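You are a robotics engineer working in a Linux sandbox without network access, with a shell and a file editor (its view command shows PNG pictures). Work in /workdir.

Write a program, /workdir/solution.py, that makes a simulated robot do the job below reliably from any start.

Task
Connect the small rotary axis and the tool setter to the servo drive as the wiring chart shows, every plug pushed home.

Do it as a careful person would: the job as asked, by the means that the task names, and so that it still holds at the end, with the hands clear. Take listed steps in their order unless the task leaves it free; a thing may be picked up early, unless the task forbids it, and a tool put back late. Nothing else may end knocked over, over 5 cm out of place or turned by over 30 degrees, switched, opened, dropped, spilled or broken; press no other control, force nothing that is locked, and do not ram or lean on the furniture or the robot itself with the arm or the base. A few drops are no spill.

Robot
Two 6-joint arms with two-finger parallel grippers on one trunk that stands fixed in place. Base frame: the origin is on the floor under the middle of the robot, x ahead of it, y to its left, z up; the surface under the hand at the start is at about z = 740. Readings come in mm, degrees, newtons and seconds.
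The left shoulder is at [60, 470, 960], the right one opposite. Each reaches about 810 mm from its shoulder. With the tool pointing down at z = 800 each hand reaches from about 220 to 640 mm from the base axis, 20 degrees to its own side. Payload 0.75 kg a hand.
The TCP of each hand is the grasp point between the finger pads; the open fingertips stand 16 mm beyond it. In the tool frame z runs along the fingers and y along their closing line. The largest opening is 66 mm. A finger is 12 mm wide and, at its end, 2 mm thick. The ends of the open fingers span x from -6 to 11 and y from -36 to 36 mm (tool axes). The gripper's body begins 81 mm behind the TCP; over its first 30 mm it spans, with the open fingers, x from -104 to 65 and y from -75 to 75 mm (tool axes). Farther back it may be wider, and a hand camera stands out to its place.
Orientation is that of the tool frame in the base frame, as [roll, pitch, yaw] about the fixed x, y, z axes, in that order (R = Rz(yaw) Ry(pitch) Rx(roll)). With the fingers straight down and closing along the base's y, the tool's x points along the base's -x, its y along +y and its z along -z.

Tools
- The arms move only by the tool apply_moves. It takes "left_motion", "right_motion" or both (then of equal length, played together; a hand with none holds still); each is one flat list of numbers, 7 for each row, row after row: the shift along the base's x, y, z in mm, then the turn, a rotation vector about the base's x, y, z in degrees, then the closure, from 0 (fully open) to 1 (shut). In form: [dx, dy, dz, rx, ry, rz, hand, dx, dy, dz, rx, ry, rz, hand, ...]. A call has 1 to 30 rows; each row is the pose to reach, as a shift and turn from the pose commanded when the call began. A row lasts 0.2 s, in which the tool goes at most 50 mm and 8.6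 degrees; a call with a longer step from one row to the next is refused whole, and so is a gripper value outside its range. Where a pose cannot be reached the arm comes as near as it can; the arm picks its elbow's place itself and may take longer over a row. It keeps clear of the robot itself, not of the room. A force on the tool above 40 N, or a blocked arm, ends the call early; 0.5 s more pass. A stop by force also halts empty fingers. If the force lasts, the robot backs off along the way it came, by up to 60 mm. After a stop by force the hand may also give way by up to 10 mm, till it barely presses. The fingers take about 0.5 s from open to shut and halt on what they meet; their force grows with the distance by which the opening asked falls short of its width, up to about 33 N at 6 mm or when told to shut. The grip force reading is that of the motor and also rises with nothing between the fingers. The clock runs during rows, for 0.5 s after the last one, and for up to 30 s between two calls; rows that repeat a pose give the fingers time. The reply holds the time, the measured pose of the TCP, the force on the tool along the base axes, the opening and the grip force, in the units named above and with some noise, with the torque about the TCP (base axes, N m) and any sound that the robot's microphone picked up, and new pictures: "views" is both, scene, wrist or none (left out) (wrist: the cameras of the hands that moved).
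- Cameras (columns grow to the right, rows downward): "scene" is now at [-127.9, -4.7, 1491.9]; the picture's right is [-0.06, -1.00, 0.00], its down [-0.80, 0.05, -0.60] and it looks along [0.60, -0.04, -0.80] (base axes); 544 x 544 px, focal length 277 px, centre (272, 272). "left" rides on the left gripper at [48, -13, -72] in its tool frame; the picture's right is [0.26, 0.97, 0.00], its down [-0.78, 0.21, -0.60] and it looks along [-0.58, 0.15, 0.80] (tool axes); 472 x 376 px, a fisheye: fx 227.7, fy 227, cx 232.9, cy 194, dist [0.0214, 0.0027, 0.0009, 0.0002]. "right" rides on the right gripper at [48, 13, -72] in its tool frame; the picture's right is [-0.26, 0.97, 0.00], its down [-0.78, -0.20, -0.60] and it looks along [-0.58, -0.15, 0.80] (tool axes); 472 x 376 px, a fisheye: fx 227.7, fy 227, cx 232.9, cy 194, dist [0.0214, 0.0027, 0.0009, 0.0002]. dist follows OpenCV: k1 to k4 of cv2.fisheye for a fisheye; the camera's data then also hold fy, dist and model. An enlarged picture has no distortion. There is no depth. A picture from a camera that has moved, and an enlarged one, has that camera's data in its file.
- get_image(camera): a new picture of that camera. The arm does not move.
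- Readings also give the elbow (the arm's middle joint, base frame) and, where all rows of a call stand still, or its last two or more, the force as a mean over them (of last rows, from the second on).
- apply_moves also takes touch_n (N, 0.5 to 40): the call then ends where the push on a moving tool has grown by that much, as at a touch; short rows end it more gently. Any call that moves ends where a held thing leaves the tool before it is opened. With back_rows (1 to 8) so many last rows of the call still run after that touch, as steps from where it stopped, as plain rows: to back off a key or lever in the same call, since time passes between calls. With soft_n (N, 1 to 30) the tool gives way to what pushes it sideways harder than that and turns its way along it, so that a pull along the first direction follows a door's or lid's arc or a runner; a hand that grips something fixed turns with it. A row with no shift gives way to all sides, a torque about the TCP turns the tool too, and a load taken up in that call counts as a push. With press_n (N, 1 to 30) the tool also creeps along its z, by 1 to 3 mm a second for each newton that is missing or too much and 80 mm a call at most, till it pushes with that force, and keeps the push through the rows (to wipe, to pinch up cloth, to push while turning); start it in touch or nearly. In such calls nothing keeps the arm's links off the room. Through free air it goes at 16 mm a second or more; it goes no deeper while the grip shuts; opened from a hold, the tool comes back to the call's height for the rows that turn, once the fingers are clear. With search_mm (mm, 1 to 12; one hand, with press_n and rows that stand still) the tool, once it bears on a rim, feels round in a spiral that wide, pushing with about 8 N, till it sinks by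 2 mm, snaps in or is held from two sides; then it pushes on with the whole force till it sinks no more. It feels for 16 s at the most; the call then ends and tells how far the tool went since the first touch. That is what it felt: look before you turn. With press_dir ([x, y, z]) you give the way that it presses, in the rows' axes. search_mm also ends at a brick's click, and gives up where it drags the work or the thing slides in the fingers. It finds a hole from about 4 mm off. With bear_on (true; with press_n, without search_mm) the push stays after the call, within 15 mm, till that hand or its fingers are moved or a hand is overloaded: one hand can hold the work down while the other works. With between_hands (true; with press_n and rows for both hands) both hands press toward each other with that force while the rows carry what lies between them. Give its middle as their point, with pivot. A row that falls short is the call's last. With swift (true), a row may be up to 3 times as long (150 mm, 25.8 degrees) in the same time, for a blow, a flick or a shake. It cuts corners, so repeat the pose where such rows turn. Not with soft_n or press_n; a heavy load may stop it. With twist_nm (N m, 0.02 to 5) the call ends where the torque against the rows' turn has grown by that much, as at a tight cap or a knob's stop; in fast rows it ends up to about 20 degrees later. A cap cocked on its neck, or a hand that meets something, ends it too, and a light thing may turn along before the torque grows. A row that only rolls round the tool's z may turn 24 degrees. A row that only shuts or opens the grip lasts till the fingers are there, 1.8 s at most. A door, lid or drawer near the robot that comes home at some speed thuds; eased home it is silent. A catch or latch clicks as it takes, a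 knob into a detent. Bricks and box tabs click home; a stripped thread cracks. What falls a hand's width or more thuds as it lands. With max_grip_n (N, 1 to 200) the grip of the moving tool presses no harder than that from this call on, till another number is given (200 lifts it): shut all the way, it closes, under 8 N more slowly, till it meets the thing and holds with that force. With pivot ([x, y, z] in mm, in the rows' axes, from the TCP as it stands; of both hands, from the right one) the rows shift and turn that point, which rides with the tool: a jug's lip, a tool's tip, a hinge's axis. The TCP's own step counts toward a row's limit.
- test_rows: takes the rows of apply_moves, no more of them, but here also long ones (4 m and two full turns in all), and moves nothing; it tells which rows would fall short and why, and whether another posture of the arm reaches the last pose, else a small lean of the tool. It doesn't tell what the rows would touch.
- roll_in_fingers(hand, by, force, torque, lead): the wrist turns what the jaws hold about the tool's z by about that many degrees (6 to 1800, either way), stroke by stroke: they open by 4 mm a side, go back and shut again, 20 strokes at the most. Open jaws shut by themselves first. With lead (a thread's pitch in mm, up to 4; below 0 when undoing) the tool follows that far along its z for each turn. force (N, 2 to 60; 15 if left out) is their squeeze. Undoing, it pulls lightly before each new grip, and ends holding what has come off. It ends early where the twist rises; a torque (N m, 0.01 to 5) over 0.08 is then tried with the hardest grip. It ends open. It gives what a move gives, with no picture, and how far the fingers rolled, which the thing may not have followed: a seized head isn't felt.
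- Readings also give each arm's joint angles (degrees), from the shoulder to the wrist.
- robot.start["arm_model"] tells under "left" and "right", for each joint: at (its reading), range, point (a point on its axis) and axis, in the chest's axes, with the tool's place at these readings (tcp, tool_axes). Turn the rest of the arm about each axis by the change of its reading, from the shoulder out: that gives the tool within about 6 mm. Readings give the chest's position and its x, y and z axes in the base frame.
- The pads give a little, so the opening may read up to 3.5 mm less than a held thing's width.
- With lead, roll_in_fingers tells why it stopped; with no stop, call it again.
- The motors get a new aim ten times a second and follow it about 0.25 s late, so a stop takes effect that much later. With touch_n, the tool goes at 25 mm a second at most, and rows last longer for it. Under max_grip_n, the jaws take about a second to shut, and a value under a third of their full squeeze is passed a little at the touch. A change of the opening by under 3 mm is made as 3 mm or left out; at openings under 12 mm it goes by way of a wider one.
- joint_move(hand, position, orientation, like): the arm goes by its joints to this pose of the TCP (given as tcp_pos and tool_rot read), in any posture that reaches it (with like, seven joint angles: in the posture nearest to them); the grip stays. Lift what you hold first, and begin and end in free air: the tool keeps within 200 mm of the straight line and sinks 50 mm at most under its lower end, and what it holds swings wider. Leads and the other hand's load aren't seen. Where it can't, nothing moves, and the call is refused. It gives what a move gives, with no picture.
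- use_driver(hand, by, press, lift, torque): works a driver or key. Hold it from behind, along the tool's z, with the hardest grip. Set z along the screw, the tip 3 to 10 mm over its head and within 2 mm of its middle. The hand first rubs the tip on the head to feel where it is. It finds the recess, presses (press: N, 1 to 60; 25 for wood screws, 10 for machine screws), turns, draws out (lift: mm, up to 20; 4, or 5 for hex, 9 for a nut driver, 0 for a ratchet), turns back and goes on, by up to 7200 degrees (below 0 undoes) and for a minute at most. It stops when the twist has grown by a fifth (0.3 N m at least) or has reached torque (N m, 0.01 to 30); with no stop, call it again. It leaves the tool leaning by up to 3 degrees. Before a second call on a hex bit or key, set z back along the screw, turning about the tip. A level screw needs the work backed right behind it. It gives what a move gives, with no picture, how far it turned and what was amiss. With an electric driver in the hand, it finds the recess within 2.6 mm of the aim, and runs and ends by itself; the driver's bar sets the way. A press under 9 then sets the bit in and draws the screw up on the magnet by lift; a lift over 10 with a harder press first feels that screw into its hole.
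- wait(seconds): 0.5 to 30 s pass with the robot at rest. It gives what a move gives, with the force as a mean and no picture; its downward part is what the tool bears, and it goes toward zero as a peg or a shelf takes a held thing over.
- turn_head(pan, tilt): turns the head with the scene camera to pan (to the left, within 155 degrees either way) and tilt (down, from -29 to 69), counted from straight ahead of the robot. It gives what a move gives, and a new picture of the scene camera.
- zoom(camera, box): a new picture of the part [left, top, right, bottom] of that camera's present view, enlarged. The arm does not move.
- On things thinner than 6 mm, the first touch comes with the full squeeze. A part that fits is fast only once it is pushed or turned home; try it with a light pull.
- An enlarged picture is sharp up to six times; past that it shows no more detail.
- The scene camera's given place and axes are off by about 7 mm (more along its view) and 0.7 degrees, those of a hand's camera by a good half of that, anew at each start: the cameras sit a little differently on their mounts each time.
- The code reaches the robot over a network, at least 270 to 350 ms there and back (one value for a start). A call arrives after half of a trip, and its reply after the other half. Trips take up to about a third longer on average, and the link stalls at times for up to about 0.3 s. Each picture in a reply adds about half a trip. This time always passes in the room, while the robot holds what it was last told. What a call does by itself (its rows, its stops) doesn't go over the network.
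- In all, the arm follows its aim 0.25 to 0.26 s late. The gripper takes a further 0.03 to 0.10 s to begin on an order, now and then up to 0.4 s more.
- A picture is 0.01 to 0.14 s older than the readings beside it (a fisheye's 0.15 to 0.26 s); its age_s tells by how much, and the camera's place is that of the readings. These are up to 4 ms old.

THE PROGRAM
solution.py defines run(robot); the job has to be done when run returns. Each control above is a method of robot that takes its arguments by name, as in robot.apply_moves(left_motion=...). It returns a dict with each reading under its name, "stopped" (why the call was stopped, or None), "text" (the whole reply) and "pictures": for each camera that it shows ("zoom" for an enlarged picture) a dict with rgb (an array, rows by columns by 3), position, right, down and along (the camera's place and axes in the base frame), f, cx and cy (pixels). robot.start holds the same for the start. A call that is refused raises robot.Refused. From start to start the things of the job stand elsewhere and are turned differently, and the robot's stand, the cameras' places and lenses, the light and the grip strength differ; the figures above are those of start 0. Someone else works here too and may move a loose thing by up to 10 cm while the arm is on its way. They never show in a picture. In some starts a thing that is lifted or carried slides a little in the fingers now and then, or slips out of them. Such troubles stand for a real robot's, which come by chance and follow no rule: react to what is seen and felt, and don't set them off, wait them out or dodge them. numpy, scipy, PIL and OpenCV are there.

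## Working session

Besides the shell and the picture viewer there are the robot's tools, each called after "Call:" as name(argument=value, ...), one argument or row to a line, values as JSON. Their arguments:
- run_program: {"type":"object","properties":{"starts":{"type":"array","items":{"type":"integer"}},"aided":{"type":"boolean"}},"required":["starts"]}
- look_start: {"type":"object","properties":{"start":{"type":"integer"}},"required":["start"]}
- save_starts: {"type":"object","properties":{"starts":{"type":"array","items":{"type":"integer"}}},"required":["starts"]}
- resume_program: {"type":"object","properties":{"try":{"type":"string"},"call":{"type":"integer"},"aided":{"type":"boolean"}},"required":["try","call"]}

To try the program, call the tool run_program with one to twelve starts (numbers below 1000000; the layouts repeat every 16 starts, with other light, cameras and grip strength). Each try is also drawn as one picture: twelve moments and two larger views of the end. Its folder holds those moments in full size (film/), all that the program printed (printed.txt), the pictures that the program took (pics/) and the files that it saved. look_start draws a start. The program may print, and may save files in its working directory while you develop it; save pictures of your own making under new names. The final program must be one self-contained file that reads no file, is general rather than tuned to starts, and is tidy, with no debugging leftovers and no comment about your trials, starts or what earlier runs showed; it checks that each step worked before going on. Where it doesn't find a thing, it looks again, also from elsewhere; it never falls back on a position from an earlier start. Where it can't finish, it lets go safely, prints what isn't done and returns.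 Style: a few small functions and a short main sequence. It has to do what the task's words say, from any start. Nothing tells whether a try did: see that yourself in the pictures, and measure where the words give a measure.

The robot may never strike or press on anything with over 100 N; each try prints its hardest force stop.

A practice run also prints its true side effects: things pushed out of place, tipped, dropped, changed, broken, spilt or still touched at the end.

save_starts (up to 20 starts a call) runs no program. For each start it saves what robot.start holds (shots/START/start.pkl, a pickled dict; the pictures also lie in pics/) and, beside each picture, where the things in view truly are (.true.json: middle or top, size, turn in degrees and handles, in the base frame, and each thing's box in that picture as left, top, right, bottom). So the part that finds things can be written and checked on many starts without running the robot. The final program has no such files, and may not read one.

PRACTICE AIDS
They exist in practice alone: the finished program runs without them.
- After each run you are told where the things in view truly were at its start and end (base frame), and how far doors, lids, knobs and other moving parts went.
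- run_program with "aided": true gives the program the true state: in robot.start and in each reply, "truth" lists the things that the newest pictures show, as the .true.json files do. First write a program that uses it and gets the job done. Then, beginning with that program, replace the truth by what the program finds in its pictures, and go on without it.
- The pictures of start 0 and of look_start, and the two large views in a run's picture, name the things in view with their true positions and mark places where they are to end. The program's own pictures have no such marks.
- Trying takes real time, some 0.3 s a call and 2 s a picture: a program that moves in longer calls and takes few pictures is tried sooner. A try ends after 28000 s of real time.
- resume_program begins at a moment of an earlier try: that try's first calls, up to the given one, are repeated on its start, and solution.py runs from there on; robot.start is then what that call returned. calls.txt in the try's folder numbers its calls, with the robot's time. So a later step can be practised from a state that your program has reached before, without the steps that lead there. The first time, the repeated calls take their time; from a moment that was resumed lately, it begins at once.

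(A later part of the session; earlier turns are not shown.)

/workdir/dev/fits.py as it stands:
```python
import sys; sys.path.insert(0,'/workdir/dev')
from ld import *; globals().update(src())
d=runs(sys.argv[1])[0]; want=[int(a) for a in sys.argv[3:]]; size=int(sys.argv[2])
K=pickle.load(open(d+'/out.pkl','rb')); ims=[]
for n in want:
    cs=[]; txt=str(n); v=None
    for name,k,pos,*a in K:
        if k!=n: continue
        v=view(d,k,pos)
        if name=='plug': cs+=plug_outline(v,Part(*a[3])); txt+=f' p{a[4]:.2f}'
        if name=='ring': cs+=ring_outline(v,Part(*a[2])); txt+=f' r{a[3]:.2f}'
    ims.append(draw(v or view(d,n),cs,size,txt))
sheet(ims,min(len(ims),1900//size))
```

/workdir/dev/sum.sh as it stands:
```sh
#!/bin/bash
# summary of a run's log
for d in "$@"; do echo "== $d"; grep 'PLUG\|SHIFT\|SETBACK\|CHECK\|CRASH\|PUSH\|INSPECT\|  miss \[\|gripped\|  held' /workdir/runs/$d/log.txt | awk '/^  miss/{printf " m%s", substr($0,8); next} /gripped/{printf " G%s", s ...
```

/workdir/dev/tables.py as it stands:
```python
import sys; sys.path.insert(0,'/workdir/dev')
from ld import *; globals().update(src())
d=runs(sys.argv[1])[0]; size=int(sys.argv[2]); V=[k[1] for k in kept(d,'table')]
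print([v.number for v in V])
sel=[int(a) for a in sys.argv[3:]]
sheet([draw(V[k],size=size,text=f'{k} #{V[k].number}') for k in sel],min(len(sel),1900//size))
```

```bash
cd /workdir; dev/sum.sh 025_start17 025_start24 025_start26
```

```text
== 025_start17

PLUG yellow [400.1 77.9 748.3] left along -9 tilt 13 roll 12 m[ 0.6 -0.6 -0.5] G[ 3.7 1.6 10.1] h(-8,13,10 r0) h(-7,13,10 r0)
 PUSH yellow left True st0 home=True 11.50
PLUG blue [ 394.5 -122.2 748.3] right along -9 tilt 20 roll 12 m[1.6 0.7 2.3] G[ 5. -2.2 13.2]
PLUG blue [392.7 374.6 748.3] left along -9 tilt 20 roll -12 m[1. 0. 0.5] G[ 4.9 1.1 12.5] h(-9,20,13 r0) h(-9,21,12 r0) h(-7,20,14 r0)
 PUSH blue right True st0 home=True 13.25 h(-9,21,12 r0)
 PUSH blue left True st4 home=True 11.00
PLUG green [ 293.2 -144.8 748.3] right along -9 tilt 20 roll 0 m[ 0.3 -0.7 2. ] G[ 3.9 -2.1 9.9]
PLUG green [279.8 352.6 748.3] left along -9 tilt 20 roll 0 m[0.6 2.7 0.4] G[3.6 1. 9.3] [- h(-10,20,9 r0) h(-9,21,9 r0) h(-8,20,10 r0)
 PUSH green right True st0 home=True 11.25 h(-9,21,9 r0)
 PUSH green left True st0 home=True 11.50
PLUG orange [ 248.8 -231.2 748.3] right along -9 tilt 20 roll -18 m[-2.2 -4.5 2.2] G[ 4.8 -2.4 12.8]
PLUG orange [243. 266.6 748.3] left along -9 tilt 13 roll 12 m[-3.2 6.7 2. ] m[0.2 4.7 0.8] G[ 3.7 1.3 10.3] h(-13,18,12 r0) h(-10,12,9 r-5) h(-11,18,12 r0)
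 PUSH orange right True st0 home=True 12.00 h(-10,12,11 r-5)
 PUSH orange left True st0 home=True 11.00

== 025_start24

PLUG yellow [461.8 58.6 748.3] left along -5 tilt 13 roll 18 m[ 2.6 -0.8 0.5] G[ 4.7 -0.6 14. ] h(-4,14,14 r0) h(-3,13,14 r0)
 PUSH yellow left True st0 home=True 11.25
PLUG orange [ 288.8 -120.7 748.3] right along -9 tilt 20 roll 0 m[ 2.1 -0.4 -0.6] G[ 3.4 -1.1 8.6]
PLUG orange [258.8 374.3 748.3] left along -9 tilt 28 roll 0 m[-0.5 2.8 2.9] G[ 4.5 0.7 10.7] h(-7,20,8 r0) h(-10,27,10 r-20) h(-8,20,9 r0)
 PUSH orange right True st0 home=True 10.75 h(-9,27,11 r-20)
 PUSH orange left True st0 home=True 10.75
PLUG blue [ 339. -268.5 748.3] right along -9 tilt 20 roll 0 m[ 0.3 -0.8 0.1] G[ 3.5 -1.2 8.9]
PLUG blue [391.9 221. 748.3] left along -9 tilt 20 roll 0 m[0.8 2.1 2.5] G[ 3.9 0.6 10.3] h(-8,19,8 r0) h(-11,19,10 r-10) h(-10,19,9 r0)
 PUSH blue right True st0 home=True 11.25 h(-10,19,10 r-10)
 PUSH blue left True st7 home=True 11.25
PLUG green [ 261.6 -229.2 748.3] right along -9 tilt 20 roll -6 m[-0.4 -1.9 -0.8] G[ 3.6 -1.6 9.4]
PLUG green [325.3 259.8 748.3] left along -9 tilt 20 roll 0 m[1.2 1.7 2.5] G[ 4.1 0.4 10.6] h(-9,19,9 r0) h(-8,20,11 r0) h(-11,20,10 r0)
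 PUSH green right True st0 home=True 12.50 h(-7,20,11 r0)
 PUSH green left True st0 home=True 11.00

== 025_start26

SHIFT blue [434.5 275. 748.3] left -11 0 -18 1 to [359.5 235. 748.3] 84.00 m[ 1.1 -1.1 -1.5] G[ 2.8 -0.5 10.1]
PLUG yellow [441.8 91.5 748.3] left along -5 tilt 20 roll 18 m[ 1.5 -0.7 -2.3] G[ 4.5 1.7 11.7] h(-1,21,11 r0) h(-1,21,11 r0)
 PUSH yellow left True st0 home=True 10.75
PLUG blue [ 368.4 -198. 748.3] right along -9 tilt 20 roll 0 m[ 2.1 -0.9 -0.1] G[3.5 0.3 9. ] [-
PLUG blue [412.9 277.9 748.3] left along -5 tilt 13 roll -18 m[-0.1 0.7 -2.1] G[3.6 0.6 9.8] [- h(-7,20,9 r15) h(-6,14,9 r-5) h(-5,20,9 r15)
 PUSH blue right True st0 home=True 11.25 h(-6,14,9 r-5)
 PUSH blue left True st0 home=True 11.25
PLUG green [ 308.4 -173.7 748.3] right along -9 tilt 20 roll 0 m[ 1.3 -0.5 0.5] G[ 3.4 -0.1 8.8]
PLUG green [303.4 316.6 748.3] left along -9 tilt 20 roll 0 m[-0.5 2.1 0.4] G[3.2 0.6 8.2] [- h(-8,20,9 r0) h(-8,20,8 r0) h(-6,20,10 r0)
 PUSH green right True st0 home=True 10.75 h(-9,20,9 r0)
 PUSH green left True st0 home=True 11.00
PLUG orange [242.2 -69.9 748.3] right along -9 tilt 20 roll -12 m[-0. -2.7 0.6] G[ 4.1 0.2 10.8]
PLUG orange [369.3 401.5 748.3] left along -9 tilt 20 roll 0 m[ 0.1 3.1 -0.6] G[3. 0.4 7.8] [- h(-10,18,10 r0) h(-8,20,7 r-15) h(-8,19,11 r0)
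 PUSH orange right True st0 home=True 12.50 h(-8,21,8 r-15)
 PUSH orange left True st0 home=True 11.25
```

View /workdir/runs/025_start26/film.png

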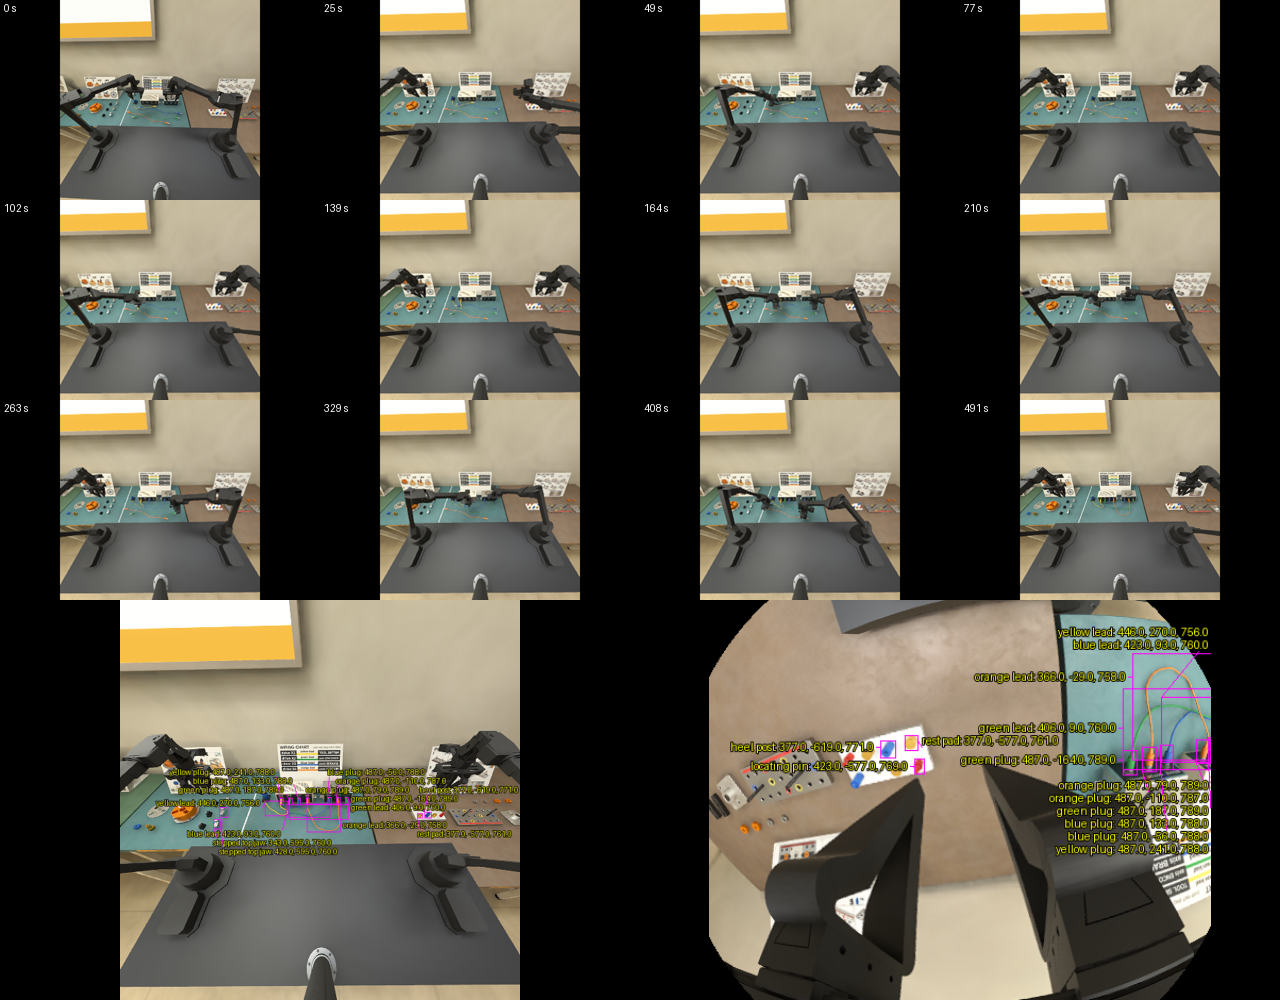

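Call:
run_program(
  starts=[32,34,36,37,38,39,41,43,44,45,46,47],
  aided=true,
)

```text
start 32: the program ran to its end; ended at 791 s after 566 calls; force stops 0; side effects: none; picture: runs/026_start32/film.png
truly, at the start (base frame, mm): orange lead middle [417.0, -2.0, 744.0]; orange plug middle [360.0, 233.0, 748.0], turned 15.0 degrees; orange plug middle [477.0, -235.0, 748.0], turned 8.0 degrees; green lead middle [337.0, -83.0, 743.0]; green plug middle [323.0, 159.0, 748.0], turned 3.0 degrees; green plug middle [352.0, -325.0, 748.0], turned 3.0 degrees; blue lead middle [453.0, -103.0, 743.0]; blue plug middle [460.0, 137.0, 748.0], turned 3.0 degrees; blue plug middle [447.0, -343.0, 748.0], turned 2.0 degrees; yellow lead middle [455.0, 131.0, 744.0]; yellow plug middle [471.0, -29.0, 751.0], turned 66.0 degrees; wiring chart middle [715.0, -112.0, 873.0], turned -90.0 degrees; stepped top jaw middle [343.0, 445.0, 760.0], turned 3.0 degrees; stepped top jaw middle [428.0, 445.0, 760.0], turned -4.0 degrees
truly, at the end (base frame, mm): orange lead middle [365.0, -180.0, 761.0]; orange plug middle [487.0, -71.0, 787.0], turned -90.0 degrees; orange plug middle [487.0, -260.0, 788.0], turned 91.0 degrees; green lead middle [408.0, -141.0, 759.0]; green plug middle [487.0, 37.0, 788.0], turned -91.0 degrees; green plug middle [487.0, -314.0, 788.0], turned 88.0 degrees; blue lead middle [439.0, -57.0, 743.0]; blue plug middle [407.0, 143.0, 749.0], turned 11.0 degrees; blue plug middle [371.0, -269.0, 749.0], turned 0.0 degrees; yellow lead middle [433.0, 158.0, 755.0]; yellow plug middle [487.0, 91.0, 788.0], turned 90.0 degrees; stepped top jaw middle [343.0, 445.0, 760.0], turned 3.0 degrees; master jaw middle [335.0, 530.0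, 759.0], turned -6.0 degrees; stepped top jaw middle [428.0, 445.0, 760.0], turned -4.0 degrees; master jaw middle [420.0, 530.0, 759.0], turned 7.0 degrees; stepped top jaw middle [513.0, 445.0, 760.0], turned 9.0 degrees
the blue plug is not where it was
the blue plug is not where it was
the blue plug is not where it was
the blue plug is not where it was
the blue plug is not where it was
the blue plug is not where it was
the blue plug is not where it was
the blue plug is not where it was
Not done: socket 3 from the left (blue), socket 5 from the left (blue)

start 34: the program ran to its end; ended at 515 s after 341 calls; force stops 0; side effects: none; picture: runs/026_start34/film.png
truly, at the start (base frame, mm): orange lead middle [326.0, 118.0, 743.0]; orange plug middle [276.0, 355.0, 748.0], turned 12.0 degrees; orange plug middle [377.0, -119.0, 748.0], turned 12.0 degrees; green lead middle [261.0, -33.0, 743.0]; green plug middle [272.0, 210.0, 748.0], turned -3.0 degrees; green plug middle [250.0, -275.0, 748.0], turned -3.0 degrees; blue lead middle [418.0, -48.0, 743.0]; blue plug middle [416.0, 194.0, 748.0], turned 1.0 degrees; blue plug middle [421.0, -291.0, 748.0], turned 1.0 degrees; yellow lead middle [395.0, 246.0, 744.0]; yellow plug middle [400.0, 91.0, 748.0], turned -1.0 degrees
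truly, at the end (base frame, mm): orange lead middle [327.0, -45.0, 759.0]; orange plug middle [437.0, 29.0, 789.0], turned -94.0 degrees; orange plug middle [437.0, -160.0, 789.0], turned 83.0 degrees; green lead middle [349.0, -42.0, 765.0]; green plug middle [437.0, 136.0, 788.0], turned -88.0 degrees; green plug middle [436.0, -214.0, 788.0], turned 96.0 degrees; blue lead middle [331.0, 3.0, 756.0]; blue plug middle [437.0, 83.0, 788.0], turned 93.0 degrees; blue plug middle [436.0, -106.0, 788.0], turned 91.0 degrees; yellow lead middle [387.0, 276.0, 753.0]; yellow plug middle [437.0, 191.0, 788.0], turned 90.0 degrees; stepped top jaw middle [293.0, 545.0, 760.0], turned 3.0 degrees; rest pad middle [327.0, -627.0, 761.0], turned -90.0 degrees; stepped top jaw middle [378.0, 545.0, 760.0], turned -4.0 degrees; locating pin middle [373.0, -627.0, 769.0], turned -90.0 degrees; heel post middle [327.0, -669.0, 771.0], turned -90.0 degrees
the yellow plug is not where it was
All seven plugs are home.

start 36: the program ran to its end; ended at 606 s after 401 calls; force stops 0; side effects: none; picture: runs/026_start36/film.png
truly, at the start (base frame, mm): orange lead middle [332.0, 29.0, 745.0]; orange plug middle [339.0, 270.0, 749.0], turned -6.0 degrees; orange plug middle [333.0, -210.0, 748.0], turned 0.0 degrees; green lead middle [340.0, 131.0, 743.0]; green plug middle [300.0, 369.0, 748.0], turned 11.0 degrees; green plug middle [378.0, -106.0, 748.0], turned 4.0 degrees; blue lead middle [532.0, 2.0, 743.0]; blue plug middle [537.0, 246.0, 748.0], turned -4.0 degrees; blue plug middle [538.0, -241.0, 748.0], turned 0.0 degrees; yellow lead middle [520.0, 238.0, 744.0]; yellow plug middle [508.0, 65.0, 748.0], turned 8.0 degrees
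truly, at the end (base frame, mm): orange lead middle [449.0, 20.0, 766.0]; orange plug middle [537.0, 79.0, 788.0], turned -89.0 degrees; orange plug middle [537.0, -110.0, 789.0], turned -75.0 degrees; green lead middle [454.0, 8.0, 759.0]; green plug middle [537.0, 186.0, 788.0], turned -93.0 degrees; green plug middle [537.0, -164.0, 788.0], turned 92.0 degrees; blue lead middle [475.0, 95.0, 763.0]; blue plug middle [536.0, 133.0, 788.0], turned -90.0 degrees; blue plug middle [536.0, -56.0, 787.0], turned -98.0 degrees; yellow lead middle [493.0, 273.0, 754.0]; yellow plug middle [537.0, 241.0, 788.0], turned 91.0 degrees; stepped top jaw middle [393.0, 595.0, 760.0], turned 3.0 degrees; rest pad middle [427.0, -577.0, 761.0], turned -90.0 degrees; heel post middle [427.0, -619.0, 771.0], turned -90.0 degrees; locating pin middle [473.0, -577.0, 769.0], turned -90.0 degrees; master jaw middle [385.0, 680.0, 759.0], turned -6.0 degrees
a plug was not carried all the way: stopped in row 5 (left hand): the held thing left the tool; the commanded pose is now the measured one
All seven plugs are home.

start 37: the program ran to its end; ended at 694 s after 492 calls; force stops 2, the hardest at 40 N; side effects: none; picture: runs/026_start37/film.png
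truly, at the start (base frame, mm): orange lead middle [293.0, 72.0, 743.0]; orange plug middle [298.0, 314.0, 748.0], turned -1.0 degrees; orange plug middle [289.0, -171.0, 748.0], turned -1.0 degrees; green lead middle [382.0, -26.0, 743.0]; green plug middle [327.0, 210.0, 748.0], turned 13.0 degrees; green plug middle [436.0, -263.0, 748.0], turned 13.0 degrees; blue lead middle [480.0, -102.0, 743.0]; blue plug middle [488.0, 140.0, 748.0], turned -2.0 degrees; blue plug middle [472.0, -345.0, 748.0], turned -2.0 degrees; yellow lead middle [446.0, 180.0, 744.0]; yellow plug middle [435.0, 17.0, 748.0], turned -4.0 degrees
truly, at the end (base frame, mm): orange lead middle [365.0, -117.0, 765.0]; orange plug middle [487.0, -21.0, 788.0], turned -88.0 degrees; orange plug middle [487.0, -210.0, 788.0], turned 89.0 degrees; green lead middle [411.0, -91.0, 757.0]; green plug middle [487.0, 86.0, 788.0], turned -90.0 degrees; green plug middle [487.0, -264.0, 789.0], turned 88.0 degrees; blue lead middle [371.0, -84.0, 762.0]; blue plug middle [487.0, 34.0, 788.0], turned -94.0 degrees; blue plug middle [487.0, -156.0, 789.0], turned 84.0 degrees; yellow lead middle [437.0, 223.0, 754.0]; yellow plug middle [487.0, 140.0, 788.0], turned 91.0 degrees; stepped top jaw middle [343.0, 495.0, 760.0], turned 3.0 degrees; master jaw middle [335.0, 580.0, 759.0], turned -6.0 degrees; stepped top jaw middle [428.0, 495.0, 760.0], turned -4.0 degrees; master jaw middle [420.0, 580.0, 759.0], turned 7.0 degrees; rest pad middle [377.0, -677.0, 761.0], turned -90.0 degrees
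the blue plug is not where it was
the blue plug is not where it was
the blue plug is not where it was
All seven plugs are home.

start 38: the program ran to its end; ended at 531 s after 357 calls; force stops 0; side effects: none; picture: runs/026_start38/film.png
truly, at the start (base frame, mm): orange lead middle [261.0, 52.0, 743.0]; orange plug middle [271.0, 294.0, 748.0], turned -2.0 degrees; orange plug middle [250.0, -190.0, 748.0], turned -2.0 degrees; green lead middle [406.0, 123.0, 744.0]; green plug middle [374.0, 355.0, 748.0], turned 11.0 degrees; green plug middle [467.0, -96.0, 748.0], turned 22.0 degrees; blue lead middle [418.0, -38.0, 744.0]; blue plug middle [385.0, 188.0, 748.0], turned -18.0 degrees; blue plug middle [472.0, -269.0, 748.0], turned 11.0 degrees; yellow lead middle [454.0, 250.0, 744.0]; yellow plug middle [490.0, 102.0, 748.0], turned 23.0 degrees
truly, at the end (base frame, mm): orange lead middle [368.0, -54.0, 758.0]; orange plug middle [487.0, 30.0, 788.0], turned -92.0 degrees; orange plug middle [487.0, -160.0, 788.0], turned 92.0 degrees; green lead middle [412.0, -35.0, 760.0]; green plug middle [487.0, 137.0, 788.0], turned -91.0 degrees; green plug middle [486.0, -213.0, 789.0], turned 87.0 degrees; blue lead middle [401.0, -1.0, 759.0]; blue plug middle [487.0, 83.0, 789.0], turned -180.0 degrees; blue plug middle [487.0, -106.0, 789.0], turned 90.0 degrees; yellow lead middle [439.0, 277.0, 753.0]; yellow plug middle [486.0, 191.0, 789.0], turned 89.0 degrees; stepped top jaw middle [343.0, 545.0, 760.0], turned 3.0 degrees; rest pad middle [377.0, -627.0, 761.0], turned -90.0 degrees; stepped top jaw middle [428.0, 545.0, 760.0], turned -4.0 degrees; master jaw middle [335.0, 630.0, 759.0], turned -6.0 degrees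; heel post middle [377.0, -669.0, 771.0], turned -90.0 degrees
All seven plugs are home.

start 39: the program ran to its end; ended at 792 s after 566 calls; force stops 0; side effects: none; picture: runs/026_start39/film.png
truly, at the start (base frame, mm): orange lead middle [250.0, -103.0, 743.0]; orange plug middle [240.0, 139.0, 748.0], turned 2.0 degrees; orange plug middle [260.0, -345.0, 748.0], turned 2.0 degrees; green lead middle [451.0, -101.0, 743.0]; green plug middle [471.0, 141.0, 748.0], turned -5.0 degrees; green plug middle [430.0, -343.0, 748.0], turned -5.0 degrees; blue lead middle [352.0, -70.0, 743.0]; blue plug middle [316.0, 170.0, 748.0], turned 8.0 degrees; blue plug middle [388.0, -310.0, 748.0], turned 8.0 degrees; yellow lead middle [449.0, 120.0, 744.0]; yellow plug middle [433.0, -47.0, 748.0], turned -1.0 degrees; wiring chart middle [727.0, -32.0, 873.0], turned -93.0 degrees
truly, at the end (base frame, mm): orange lead middle [365.0, -178.0, 767.0]; orange plug middle [485.0, -70.0, 788.0], turned -92.0 degrees; orange plug middle [486.0, -260.0, 788.0], turned 88.0 degrees; green lead middle [436.0, -123.0, 760.0]; green plug middle [368.0, -4.0, 748.0], turned 68.0 degrees; green plug middle [487.0, -314.0, 788.0], turned 87.0 degrees; blue lead middle [369.0, -114.0, 761.0]; blue plug middle [487.0, -17.0, 787.0], turned -88.0 degrees; blue plug middle [487.0, -206.0, 789.0], turned 86.0 degrees; yellow lead middle [457.0, 108.0, 764.0]; yellow plug middle [486.0, 89.0, 788.0], turned 97.0 degrees; stepped top jaw middle [343.0, 445.0, 760.0], turned 3.0 degrees; stepped top jaw middle [428.0, 445.0, 760.0], turned -4.0 degrees; stepped top jaw middle [513.0, 445.0, 760.0], turned 9.0 degrees; wiring chart middle [727.0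, -32.0, 873.0], turned -93.0 degrees; rest pad middle [377.0, -727.0, 761.0], turned -90.0 degrees
the orange plug slipped out of the fingers
the green plug is not where it was
the green plug is not where it was
the green plug is not where it was
the green plug slipped out of the fingers
the green plug is not where it was
the green plug is not where it was
the green plug is not where it was
the green plug is not where it was
the fingers did not get round the green plug
Not done: socket 2 from the left (green)

start 41: the program ran to its end; ended at 509 s after 339 calls; force stops 0; side effects: none; picture: runs/026_start41/film.png
truly, at the start (base frame, mm): orange lead middle [261.0, 28.0, 743.0]; orange plug middle [272.0, 270.0, 748.0], turned -3.0 degrees; orange plug middle [250.0, -214.0, 748.0], turned -3.0 degrees; green lead middle [404.0, 100.0, 744.0]; green plug middle [359.0, 333.0, 748.0], turned 18.0 degrees; green plug middle [456.0, -130.0, 748.0], turned 12.0 degrees; blue lead middle [414.0, -4.0, 743.0]; blue plug middle [407.0, 232.0, 748.0], turned 8.0 degrees; blue plug middle [399.0, -242.0, 748.0], turned 0.0 degrees; yellow lead middle [467.0, 194.0, 744.0]; yellow plug middle [448.0, 23.0, 748.0], turned -6.0 degrees; wiring chart middle [730.0, 70.0, 873.0], turned -92.0 degrees
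truly, at the end (base frame, mm): orange lead middle [366.0, -69.0, 760.0]; orange plug middle [487.0, 29.0, 789.0], turned -92.0 degrees; orange plug middle [487.0, -160.0, 788.0], turned -86.0 degrees; green lead middle [405.0, -42.0, 757.0]; green plug middle [487.0, 137.0, 787.0], turned -83.0 degrees; green plug middle [487.0, -214.0, 788.0], turned 90.0 degrees; blue lead middle [369.0, -33.0, 758.0]; blue plug middle [487.0, 82.0, 788.0], turned -87.0 degrees; blue plug middle [487.0, -106.0, 788.0], turned 87.0 degrees; yellow lead middle [440.0, 229.0, 764.0]; yellow plug middle [486.0, 190.0, 788.0], turned 92.0 degrees; stepped top jaw middle [343.0, 545.0, 760.0], turned 3.0 degrees; master jaw middle [335.0, 630.0, 759.0], turned -6.0 degrees; rest pad middle [377.0, -627.0, 761.0], turned -90.0 degrees; stepped top jaw middle [428.0, 545.0, 760.0], turned -4.0 degrees; heel post middle [377.0, -669.0, 771.0], turned -90.0 degrees
the yellow plug is not where it was
All seven plugs are home.

start 43: the program ran to its end; ended at 540 s after 352 calls; force stops 1, the hardest at 40 N; side effects: none; picture: runs/026_start43/film.png
truly, at the start (base frame, mm): orange lead middle [347.0, 172.0, 743.0]; orange plug middle [340.0, 414.0, 748.0], turned 2.0 degrees; orange plug middle [354.0, -71.0, 748.0], turned 2.0 degrees; green lead middle [479.0, 166.0, 743.0]; green plug middle [469.0, 407.0, 748.0], turned 3.0 degrees; green plug middle [497.0, -73.0, 748.0], turned 8.0 degrees; blue lead middle [437.0, 76.0, 743.0]; blue plug middle [371.0, 311.0, 748.0], turned 16.0 degrees; blue plug middle [503.0, -159.0, 748.0], turned 20.0 degrees; yellow lead middle [509.0, 273.0, 747.0]; yellow plug middle [542.0, 116.0, 748.0], turned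 15.0 degrees
truly, at the end (base frame, mm): orange lead middle [416.0, -29.0, 759.0]; orange plug middle [537.0, 79.0, 788.0], turned -91.0 degrees; orange plug middle [537.0, -110.0, 788.0], turned 129.0 degrees; green lead middle [450.0, 16.0, 762.0]; green plug middle [537.0, 187.0, 787.0], turned -83.0 degrees; green plug middle [537.0, -164.0, 787.0], turned 96.0 degrees; blue lead middle [448.0, 61.0, 758.0]; blue plug middle [537.0, 133.0, 788.0], turned -91.0 degrees; blue plug middle [537.0, -57.0, 788.0], turned 94.0 degrees; yellow lead middle [479.0, 315.0, 755.0]; yellow plug middle [537.0, 241.0, 787.0], turned 97.0 degrees; stepped top jaw middle [393.0, 595.0, 760.0], turned 3.0 degrees; rest pad middle [427.0, -577.0, 761.0], turned -90.0 degrees; heel post middle [427.0, -619.0, 771.0], turned -90.0 degrees; locating pin middle [473.0, -577.0, 769.0], turned -90.0 degrees; stepped top jaw middle [478.0, 595.0, 760.0], turned -4.0 degrees
All seven plugs are home.

start 44: the program ran to its end; ended at 548 s after 340 calls; force stops 0; side effects: none; picture: runs/026_start44/film.png
truly, at the start (base frame, mm): orange lead middle [242.0, 50.0, 743.0]; orange plug middle [239.0, 293.0, 748.0], turned 1.0 degrees; orange plug middle [245.0, -192.0, 748.0], turned 1.0 degrees; green lead middle [354.0, 156.0, 743.0]; green plug middle [369.0, 396.0, 748.0], turned -4.0 degrees; green plug middle [333.0, -84.0, 748.0], turned -4.0 degrees; blue lead middle [360.0, 70.0, 744.0]; blue plug middle [318.0, 307.0, 748.0], turned 11.0 degrees; blue plug middle [397.0, -168.0, 748.0], turned 10.0 degrees; yellow lead middle [470.0, 265.0, 744.0]; yellow plug middle [482.0, 99.0, 748.0], turned -2.0 degrees
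truly, at the end (base frame, mm): orange lead middle [367.0, -34.0, 761.0]; orange plug middle [487.0, 79.0, 789.0], turned -91.0 degrees; orange plug middle [487.0, -110.0, 789.0], turned 82.0 degrees; green lead middle [403.0, 7.0, 763.0]; green plug middle [487.0, 187.0, 788.0], turned -89.0 degrees; green plug middle [486.0, -164.0, 788.0], turned 90.0 degrees; blue lead middle [408.0, 27.0, 758.0]; blue plug middle [487.0, 132.0, 788.0], turned -89.0 degrees; blue plug middle [487.0, -56.0, 788.0], turned 113.0 degrees; yellow lead middle [435.0, 320.0, 753.0]; yellow plug middle [487.0, 241.0, 788.0], turned 95.0 degrees; stepped top jaw middle [343.0, 595.0, 760.0], turned 3.0 degrees; rest pad middle [377.0, -577.0, 761.0], turned -90.0 degrees; heel post middle [377.0, -619.0, 771.0], turned -90.0 degrees; locating pin middle [423.0, -577.0, 769.0], turned -90.0 degrees; stepped top jaw middle [428.0, 595.0, 760.0], turned -4.0 degrees
All seven plugs are home.

start 45: the program ran to its end; ended at 720 s after 507 calls; force stops 1, the hardest at 40 N; side effects: none; picture: runs/026_start45/film.png
truly, at the start (base frame, mm): orange lead middle [370.0, 93.0, 744.0]; orange plug middle [367.0, 327.0, 748.0], turned 4.0 degrees; orange plug middle [389.0, -137.0, 748.0], turned 5.0 degrees; green lead middle [314.0, 94.0, 743.0]; green plug middle [319.0, 336.0, 748.0], turned -1.0 degrees; green plug middle [310.0, -149.0, 748.0], turned -1.0 degrees; blue lead middle [358.0, 8.0, 744.0]; blue plug middle [363.0, 245.0, 748.0], turned 0.0 degrees; blue plug middle [350.0, -230.0, 748.0], turned 2.0 degrees; yellow lead middle [406.0, 236.0, 745.0]; yellow plug middle [416.0, 76.0, 748.0], turned 1.0 degrees; wiring chart middle [679.0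, 10.0, 873.0], turned -90.0 degrees; stepped top jaw middle [378.0, 545.0, 760.0], turned -4.0 degrees; stepped top jaw middle [463.0, 546.0, 760.0], turned 9.0 degrees; stepped top jaw middle [293.0, 545.0, 760.0], turned 3.0 degrees
truly, at the end (base frame, mm): orange lead middle [353.0, -19.0, 766.0]; orange plug middle [437.0, 29.0, 788.0], turned -89.0 degrees; orange plug middle [436.0, -160.0, 788.0], turned 92.0 degrees; green lead middle [351.0, -37.0, 765.0]; green plug middle [437.0, 137.0, 788.0], turned -91.0 degrees; green plug middle [437.0, -214.0, 789.0], turned 85.0 degrees; blue lead middle [329.0, 10.0, 752.0]; blue plug middle [346.0, 175.0, 749.0], turned 75.0 degrees; blue plug middle [437.0, -106.0, 788.0], turned 101.0 degrees; yellow lead middle [390.0, 225.0, 767.0]; yellow plug middle [435.0, 191.0, 788.0], turned 90.0 degrees; stepped top jaw middle [293.0, 545.0, 760.0], turned 3.0 degrees; stepped top jaw middle [378.0, 545.0, 760.0], turned -4.0 degrees; master jaw middle [285.0, 630.0, 759.0], turned -6.0 degrees; rest pad middle [327.0, -627.0, 761.0], turned -90.0 degrees; locating pin middle [373.0, -627.0, 769.0], turned -90.0 degrees
the blue plug is not where it was
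the blue plug is not where it was
the blue plug is not where it was
the blue plug is not where it was
the blue plug is not where it was
the blue plug is not where it was
the blue plug is not where it was
the blue plug is not where it was
a plug was not carried all the way: stopped in row 7 (left hand): the arm was blocked (hand on something outside); the commanded pose is now the measured one
Not done: socket 3 from the left (blue)

start 46: the program ran to its end; ended at 567 s after 366 calls; force stops 4, the hardest at 60 N; side effects: none; picture: runs/026_start46/film.png
truly, at the start (base frame, mm): orange lead middle [291.0, -5.0, 743.0]; orange plug middle [339.0, 233.0, 748.0], turned -11.0 degrees; orange plug middle [244.0, -242.0, 748.0], turned -11.0 degrees; green lead middle [372.0, -5.0, 743.0]; green plug middle [409.0, 232.0, 748.0], turned -6.0 degrees; green plug middle [329.0, -242.0, 748.0], turned -9.0 degrees; blue lead middle [371.0, -114.0, 744.0]; blue plug middle [369.0, 125.0, 748.0], turned -6.0 degrees; blue plug middle [364.0, -355.0, 748.0], turned 0.0 degrees; yellow lead middle [443.0, 144.0, 744.0]; yellow plug middle [435.0, -14.0, 748.0], turned -7.0 degrees; stepped top jaw middle [343.0, 445.0, 760.0], turned 3.0 degrees; stepped top jaw middle [428.0, 445.0, 760.0], turned -4.0 degrees; wiring chart middle [729.0, -72.0, 873.0], turned -88.0 degrees
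truly, at the end (base frame, mm): orange lead middle [385.0, -144.0, 760.0]; orange plug middle [487.0, -70.0, 787.0], turned -91.0 degrees; orange plug middle [487.0, -260.0, 788.0], turned -98.0 degrees; green lead middle [407.0, -130.0, 770.0]; green plug middle [486.0, 37.0, 789.0], turned 91.0 degrees; green plug middle [487.0, -314.0, 788.0], turned 89.0 degrees; blue lead middle [381.0, -114.0, 757.0]; blue plug middle [487.0, -16.0, 788.0], turned -92.0 degrees; blue plug middle [487.0, -206.0, 789.0], turned 88.0 degrees; yellow lead middle [436.0, 170.0, 750.0]; yellow plug middle [487.0, 91.0, 787.0], turned 94.0 degrees; stepped top jaw middle [343.0, 445.0, 760.0], turned 3.0 degrees; master jaw middle [335.0, 530.0, 759.0], turned -6.0 degrees; stepped top jaw middle [428.0, 445.0, 760.0], turned -4.0 degrees; master jaw middle [420.0, 530.0, 759.0], turned 7.0 degrees; stepped top jaw middle [513.0, 446.0, 760.0], turned 9.0 degrees
the blue plug is not where it was
All seven plugs are home.

start 47: the program ran to its end; ended at 792 s after 474 calls; force stops 1, the hardest at 40 N; side effects: none; picture: runs/026_start47/film.png
truly, at the start (base frame, mm): orange lead middle [341.0, 65.0, 743.0]; orange plug middle [346.0, 307.0, 748.0], turned -1.0 degrees; orange plug middle [336.0, -178.0, 748.0], turned -1.0 degrees; green lead middle [493.0, 181.0, 743.0]; green plug middle [476.0, 422.0, 748.0], turned 4.0 degrees; green plug middle [507.0, -61.0, 748.0], turned 6.0 degrees; blue lead middle [501.0, -6.0, 744.0]; blue plug middle [458.0, 227.0, 748.0], turned 5.0 degrees; blue plug middle [541.0, -241.0, 748.0], turned 10.0 degrees; yellow lead middle [533.0, 243.0, 744.0]; yellow plug middle [545.0, 72.0, 748.0], turned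 0.0 degrees
truly, at the end (base frame, mm): orange lead middle [417.0, -30.0, 759.0]; orange plug middle [537.0, 81.0, 788.0], turned -94.0 degrees; orange plug middle [537.0, -110.0, 789.0], turned 50.0 degrees; green lead middle [459.0, 14.0, 759.0]; green plug middle [537.0, 187.0, 788.0], turned 96.0 degrees; green plug middle [537.0, -164.0, 788.0], turned 90.0 degrees; blue lead middle [453.0, 53.0, 760.0]; blue plug middle [536.0, 133.0, 788.0], turned -90.0 degrees; blue plug middle [537.0, -56.0, 788.0], turned -90.0 degrees; yellow lead middle [533.0, 243.0, 744.0]; yellow plug middle [545.0, 72.0, 748.0], turned 0.0 degrees; rest pad middle [427.0, -577.0, 761.0], turned -90.0 degrees; heel post middle [427.0, -619.0, 771.0], turned -90.0 degrees; stepped top jaw middle [393.0, 595.0, 760.0], turned 3.0 degrees; locating pin middle [473.0, -577.0, 769.0], turned -90.0 degrees; pin holder middle [450.0, -640.0, 748.0], turned -90.0 degrees
the blue plug is not where it was
an end of the yellow lead was not found
an end of the yellow lead was not found
an end of the yellow lead was not found
an end of the yellow lead was not found
an end of the yellow lead was not found
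an end of the yellow lead was not found
the yellow plug is not where it was
an end of the yellow lead was not found
an end of the yellow lead was not found
Not done: socket 1 from the left (yellow)
```

```bash
cd /workdir; dev/sum.sh 026_start32 026_start45 026_start47 | cut -c1-200; grep -B6 -m3 'SETBACK' runs/026_start32/log.txt | cut -c1-200
```

```text
== 026_start32

PLUG yellow [477.1 -42.9 748.3] left along -13 tilt 20 roll 18 m[ 1.8 -2.5 -1.4] G[ 4.9 0.4 12.3] h(-12,22,12 r-10) h(-13,22,12 r-10)
 PUSH yellow left False st31 h(-11,16,12 r-15)
 PUSH yellow left True st0 home=True 11.25
PLUG orange [ 481.6 -247.9 748.3] right along -13 tilt 13 roll 18 m[ 0.1 1.5 -1.1] G[ 3.8 1.4 10.8]
PLUG orange [363.8 231.2 748.3] left along -9 tilt 20 roll 0 m[-0.1 2.5 0.9] G[ 3.5 -0.2 9.1] h(-15,8,12 r0) h(-10,19,9 r-40) h(-15,13,10 r0)
 PUSH orange right True st13 home=True 11.00 h(-8,19,9 r-40)
 PUSH orange left True st3 home=True 11.25
SHIFT blue [471. 135.8 748.3] left -11 0 18 -1 to [396. 135.8 748.3] 96.00 m[-0.2 -1.2 -2.3] G[ 3.3 0.4 10.2]
PLUG blue [ 445.7 -355.9 748.3] right along -9 tilt 13 roll 12 m[-0.1 0.4 -1.4] G[3.5 0.9 9.5] [-
PLUG blue [408.5 138.4 748.3] left along -9 tilt 20 roll 0
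SETBACK the blue plug is not where it was
PLUG blue [ 449.7 -354.6 748.3] right along -9 tilt 13 roll 18 m[ 0.2 0.9 -0.7] G[ 4.4 1.7 12.8]
PLUG blue [408.3 137.8 748.3] left along -9 tilt 20 roll 0
SETBACK the blue plug is not where it was
SHIFT blue [408.3 138. 748.3] left -11 0 0 1 to [358.3 98. 748.3] 102.00
SETBACK the blue plug is not where it was
PLUG blue [ 450.2 -354.5 748.3] right along -9 tilt 13 roll 18 m[-0.1 0.3 -0.6] G[ 4.3 1.3 12.8]
PLUG blue [408.3 137.8 748.3] left along -9 tilt 20 roll -12
SETBACK the blue plug is not where it was
PLUG blue [ 451.8 -354.2 748.3] right along -9 tilt 13 roll 18 m[-0.5 0.1 -0.6] G[ 4.4 1.4 12.7]
PLUG blue [408.3 137.8 748.3] left along -9 tilt 20 roll 0
SETBACK the blue plug is not where it was
PLUG blue [ 452.1 -354.6 748.3] right along -9 tilt 13 roll 18 m[-1.4 -0.9 -1.4] G[ 4.3 0.9 12.6]
PLUG blue [408.3 138. 748.3] left along -9 tilt 20 roll -12
SETBACK the blue plug is not where it was
PLUG blue [ 453.1 -354.4 748.3] right along -9 tilt 13 roll 18 m[-1.8 1.5 0. ] G[ 4.2 1.2 12.2]
PLUG blue [408.3 138. 748.3] left along -9 tilt 20 roll 0
SETBACK the blue plug is not where it was
PLUG blue [ 451.8 -354.7 748.3] right along -9 tilt 13 roll 18 m[-3. 2.8 0.6] G[ 4.1 1.3 11.9]
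PLUG blue [408.3 137.8 748.3] left along -9 tilt 20 roll -12
SETBACK the blue plug is not where it was
SHIFT blue [ 454.2 -354.6 748.3] right -11 0 12 1 to [ 379.2 -274.6 748.3] -96.00 m[-1.5 0.2 -2.1] G[3.3 1.1 8.4] [-
PLUG green [ 354.7 -338. 748.3] right along -9 tilt 20 roll 0 m[-0.6 -0.6 -0.6] G[3.1 1.4 8.1] [-
PLUG green [327.2 157.1 748.3] left along -9 tilt 20 roll 0 m[-0.1 3.9 1.7] G[ 3.6 -0.2 9.3] h(-10,20,8 r0) h(-9,20,9 r-25) h(-12,20,8 r0)
 PUSH green right True st8 home=True 10.75 h(-8,21,9 r-25)
 PUSH green left True st0 home=True 11.00

== 026_start45

PLUG yellow [401.1 61.7 748.3] left along -9 tilt 13 roll 18 m[-0.3 0.5 -0.1] G[ 4.5 -0. 13.6] h(-9,13,13 r0) h(-9,13,14 r0)
 PUSH yellow left True st0 home=True 10.75
PLUG orange [ 376.3 -147.1 748.3] right along -9 tilt 20 roll 12 m[0.9 0.3 0.2] G[ 4.1 -0.5 10.7]
PLUG orange [352.1 327.7 748.3] left along -9 tilt 20 roll 0 m[1.2 2. 0. ] G[3.6 0.7 9.2] [- h(-9,19,10 r0) h(-9,19,9 r-15) h(-11,19,11 r0)
 PUSH orange right True st0 home=True 12.75 h(-8,19,9 r-15)
 PUSH orange left True st11 home=True 11.00
PLUG blue [ 345.4 -233.7 748.3] right along -9 tilt 20 roll 0 m[ 1.8 -1.7 -0.4] G[ 3.3 -1.1 8.5]
PLUG blue [348.3 249.4 748.3] left along -5 tilt 20 roll 0
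SETBACK the blue plug is not where it was
PLUG blue [ 344.6 -234.2 748.3] right along -9 tilt 20 roll 0 m[-0.2 -3.2 0.4] G[ 3.3 -0.9 8.5]
PLUG blue [348.7 249. 748.3] left along -5 tilt 28 roll -6
SETBACK the blue plug is not where it was
PLUG blue [ 342.9 -234.6 748.3] right along -9 tilt 20 roll 0 m[-0.4 -3.3 0.1] G[ 3.2 -0.7 8.3]
PLUG blue [348.6 250.1 748.3] left along -5 tilt 13 roll -12
SETBACK the blue plug is not where it was
PLUG blue [ 339.8 -235.8 748.3] right along -9 tilt 20 roll 0 m[ 1. -1.8 -0.5] G[ 3.3 -0.7 8.4]
PLUG blue [348.7 249.7 748.3] left along -5 tilt 13 roll 0
SETBACK the blue plug is not where it was
PLUG blue [ 338.6 -235.3 748.3] right along -9 tilt 20 roll 0 m[ 1. -1. -0.4] G[ 3.3 -0.7 8.4]
PLUG blue [348.7 250.5 748.3] left along -5 tilt 28 roll -6
SETBACK the blue plug is not where it was
PLUG blue [ 337.9 -235.9 748.3] right along -9 tilt 20 roll 0 m[ 1.5 -2.9 -0.4] G[ 3.4 -0.8 8.7]
PLUG blue [349.5 249.8 748.3] left along -5 tilt 28 roll 6
SETBACK the blue plug is not where it was
PLUG blue [ 336.9 -234.8 748.3] right along -9 tilt 20 roll 0 m[ 0.9 -3. 0.2] G[ 3.2 -0.7 8.3]
PLUG blue [350.7 251. 748.3] left along -5 tilt 13 roll -12 m[0.1 1.1 0.5] G[ 4.3 1.1 12.5] h(-8,20,8 r0) h(-4,14,12 r-5) h(-10,20,9 r0)
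 PUSH blue right True st9 home=True 11.25
SETBACK the blue plug is not where it was
PLUG blue [336.9 180.6 748.3] left along -9 tilt 20 roll 0 m[1. 3.5 2.9] G[ 6.5 -0.4 10.9]
SETBACK the blue plug is not where it was
PLUG blue [324.7 188.4 748.3] left along -9 tilt 20 roll 0 m[-0.8 -4. -2. ] G[1.8 0.2 4.6] [- h(-7,21,5 r0)
SETBACK a plug was not carried all the way: stopped in row 7 (left hand): the arm was blocked (hand on something outside); the commanded pose is now the measured one
PLUG green [ 304.3 -161.3 748.3] right along -9 tilt 20 roll 0 m[ 1. -0.7 -0. ] G[ 3.4 -1.3 8.9]
PLUG green [302.8 326.2 748.3] left along -9 tilt 20 roll 0 m[1.4 0.5 0.4] G[3.7 0.9 9.5] [- h(-9,20,9 r0) h(-7,20,8 r0) h(-10,16,10 r0)
 PUSH green right True st0 home=True 11.25 h(-7,20,10 r0)
 PUSH green left True st0 home=True 10.50

== 026_start47

SHIFT green [505.8 -63.6 748.3] right -11 0 18 1 to [430.8 -63.6 748.3] -54.00 m[-2.3 -3.4 1.2] G[ 3.3 -0.8 14.5]
PLUG green [430.5 -63.8 748.3] right along -9 tilt 20 roll 0 m[ 1.4 -0.9 -0.1] G[ 3.2 -0.5 8.3]
PLUG green [520.8 395.1 748.3] left along -13 tilt 13 roll -18 m[ 0.7 -1.1 0.2] G[ 4.1 0.9 12. ] h(-8,20,8 r0) h(-13,13,12 r-5) h(-9,20,8 r0)
 PUSH green right True st0 home=True 10.75 h(-12,14,12 r-5)
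 PUSH green left True st0 home=True 11.75
SHIFT blue [ 534.4 -249.8 748.3] right -11 30 0 -1 to [ 434.4 -209.8 748.3] -84.00 m[ 1.1 -1.5 0. ]
SETBACK the blue plug is not where it was
SHIFT blue [ 541.4 -250. 748.3] right -11 0 18 1 to [ 441.4 -250. 748.3] -78.00 m[-0.6 -0.4 -1.2] G[ 3.3 -0.8 11.6]
PLUG blue [ 444.4 -257.1 748.3] right along -9 tilt 20 roll 0 m[ 0.4 0.6 -0.4] G[ 3.1 -1.1 8. ]
PLUG blue [421.3 230.5 748.3] left along -9 tilt 20 roll 0 m[-0.6 1.3 1.2] G[3.5 0.8 9.2] [- h(-8,20,7 r30) h(-10,19,8 r-10) h(-10,20,9 r30)
 PUSH blue right True st0 home=True 11.50 h(-8,20,9 r-10)
 PUSH blue left True st0 home=True 12.75
PLUG orange [ 331.4 -183. 748.3] right along -9 tilt 20 roll 0 m[ 1.8 -0.4 -0.6] G[ 3.1 -1.2 7.9]
PLUG orange [339.4 322. 748.3] left along -9 tilt 20 roll 0 m[-2.3 2.9 1.3] G[3.3 0.2 8.5] [- h(-8,19,8 r15) h(-11,19,8 r-25) h(-10,20,8 r15)
 PUSH orange right True st0 home=True 10.25 h(-10,20,8 r-25)
 PUSH orange left True st4 home=True 11.25
SETBACK an end of the yellow lead was not found
SETBACK an end of the yellow lead was not found
SETBACK an end of the yellow lead was not found
SETBACK an end of the yellow lead was not found
SETBACK an end of the yellow lead was not found
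SETBACK an end of the yellow lead was not found
PLUG yellow [186.6 504.6 748.3] left along -13 tilt 20 roll 12
SETBACK the yellow plug is not where it was
SETBACK an end of the yellow lead was not found
SETBACK an end of the yellow lead was not found

  fit_plug #123 blue [ 454.3 -353.1  749.9] -97.42 -2.99 score 0.90 share 0.72
  gripped [3.5 0.9 9.5] [-97.   -0.9  24.2] 15.50
PLUG blue [408.5 138.4 748.3] left along -9 tilt 20 roll 0
    l t: 372.1 by [  88.6 -334.  -211.8] [ 15.2 -14.9 100. ] p [369.5 133.3 869.2] F [-4.   4.4  0. ] gap 28.40 0.20
    l t: 373.5 by [ 18.8  -3.5 -61.8] [-1.7 -0.3  0.6] p [385.7 129.1 809.1] F [-2.9  2.1  0.3] gap 28.40 0.00
  fit_plug #124 blue [413.  117.9 771.8] 95.16 -42.95 score 0.85 share 0.31
SETBACK the blue plug is not where it was
--
  fit_plug #131 blue [ 455.6 -353.3  749.8] -97.31 -2.99 score 0.90 share 0.81
  gripped [ 4.4  1.7 12.8] [-97.   -0.2  24.4] 15.50
PLUG blue [408.3 137.8 748.3] left along -9 tilt 20 roll 0
    l t: 410.7 by [  87.5 -335.2 -210.1] [ 22.4 -16.2  99.9] p [369.  135.  861.6] F [-3.6  4.1 -0.6] gap 28.40 0.10
    l t: 411.9 by [ 19.1  -5.8 -54.2] [-1.4 -0.7  0.4] p [383.1 127.6 808.8] F [-2.6  4.2  0.8] gap 28.40 0.10
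  fit_plug #132 blue [412.  121.6 767.4] 93.23 -42.27 score 0.85 share 0.39
SETBACK the blue plug is not where it was
--
  cost [1.7, 9.5]
  shift cost 3.10
SHIFT blue [408.3 138.  748.3] left -11 0 0 1 to [358.3  98.  748.3] 102.00
    l t: 433.8 by [  84.6 -333.9 -207.8] [  4.9  -2.2 101.5] p [365.9 135.  870.6] F [-4.   3.9 -1.5] gap 28.40 0.00
    l t: 435.3 by [ 21.9  -4.5 -63.8] [-2.3 -0.9  0.5] p [386.9 127.2 810.1] F [-0.6  0.5  1.1] gap 28.40 0.00
  fit_plug #136 blue [410.8 128.7 768.6] 92.13 -55.32 score 0.87 share 0.39
SETBACK the blue plug is not where it was
```

```bash
cd /workdir; for s in 32 34 37 39 41 45 46 47; do echo $s; grep -B3 'SETBACK the .* not where' runs/026_start$s/log.txt | grep fit_plug | tail -9 | awk '{printf "%s(%s,%s,%s,%s) ", $2,$(NF-5),$(NF-4),$(NF-2),$NF}'; echo; done; python3 dev/fits.py 026_start32 470 124 132 136 ; cp dev/a.png dev/b.png; python3 dev/tables.py 026_start47 470 1; cp dev/a.png dev/c.png; grep -B1 'SETBACK' runs/026_start45/log.txt | grep fit_plug | awk '{print substr($2,2)}' | tr '\n' ' '
```

```text
32
#124(95.16,-42.95,0.85,0.31) #132(93.23,-42.27,0.85,0.39) #136(92.13,-55.32,0.87,0.39) #144(88.96,-40.69,0.84,0.35) #152(94.60,-44.30,0.86,0.38) #160(88.50,-40.31,0.84,0.38) #168(95.63,-45.15,0.85,0.35) #176(88.43,-42.38,0.83,0.44) #177(89.90,6.18,0.44,0.39) 
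34
#46(-87.91,7.68,0.77,0.36) 
37
#91(-91.53,-0.39,0.58,0.41) #105(-91.15,8.21,0.35,0.27) #113(88.16,-33.76,0.90,0.42) #114(94.73,-13.53,0.36,0.36) 
39
#149(-6.45,-12.14,-0.13,0.12) #161(-175.48,-14.90,0.15,0.16) #168(177.93,-3.40,0.63,0.38) #200(157.93,1.09,0.72,0.26) #206(157.56,0.20,0.66,0.28) #214(158.76,30.75,0.61,0.39) #220(155.47,10.44,0.40,0.18) 
41
#17(-100.59,12.18,0.66,0.32) 
45
#74(81.75,-16.88,0.86,0.29) #82(81.00,-16.14,0.95,0.32) #90(81.57,-9.36,0.94,0.34) #98(82.89,-33.66,0.90,0.36) #106(79.94,-13.35,0.89,0.34) #114(79.72,-5.89,0.94,0.32) #145(3.31,-25.75,0.72,0.22) #153(6.07,-10.27,0.76,0.36) 
46
#76(82.67,22.10,-0.21,0.16) 
47
#53(-88.19,9.01,0.37,0.28) #186(177.47,18.51,-0.24,0.22) 
[11, 12, 13, 18, 19, 20, 47, 48, 49, 54, 55, 56, 61, 62, 63, 90, 91, 92, 123, 124, 125, 126, 127, 128, 129, 130, 131, 132, 133, 134, 135, 136, 137, 138, 139, 140, 141, 142, 143, 144, 145, 146, 147, 148, 149, 150, 151, 152, 153, 154, 155, 156, 157, 158, 159, 160, 161, 162, 163, 164, 165, 166, 167, 168, 169, 170, 171, 172, 173, 174, 175, 176, 177, 178, 179, 180, 181, 182, 183, 184, 185, 187, 188, 189, 190, 191, 192, 193, 194, 195, 196, 197, 198, 199, 200, 201, 202, 203, 204, 205, 206, 207]
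74 82 90 98 106 114 145 153 
```

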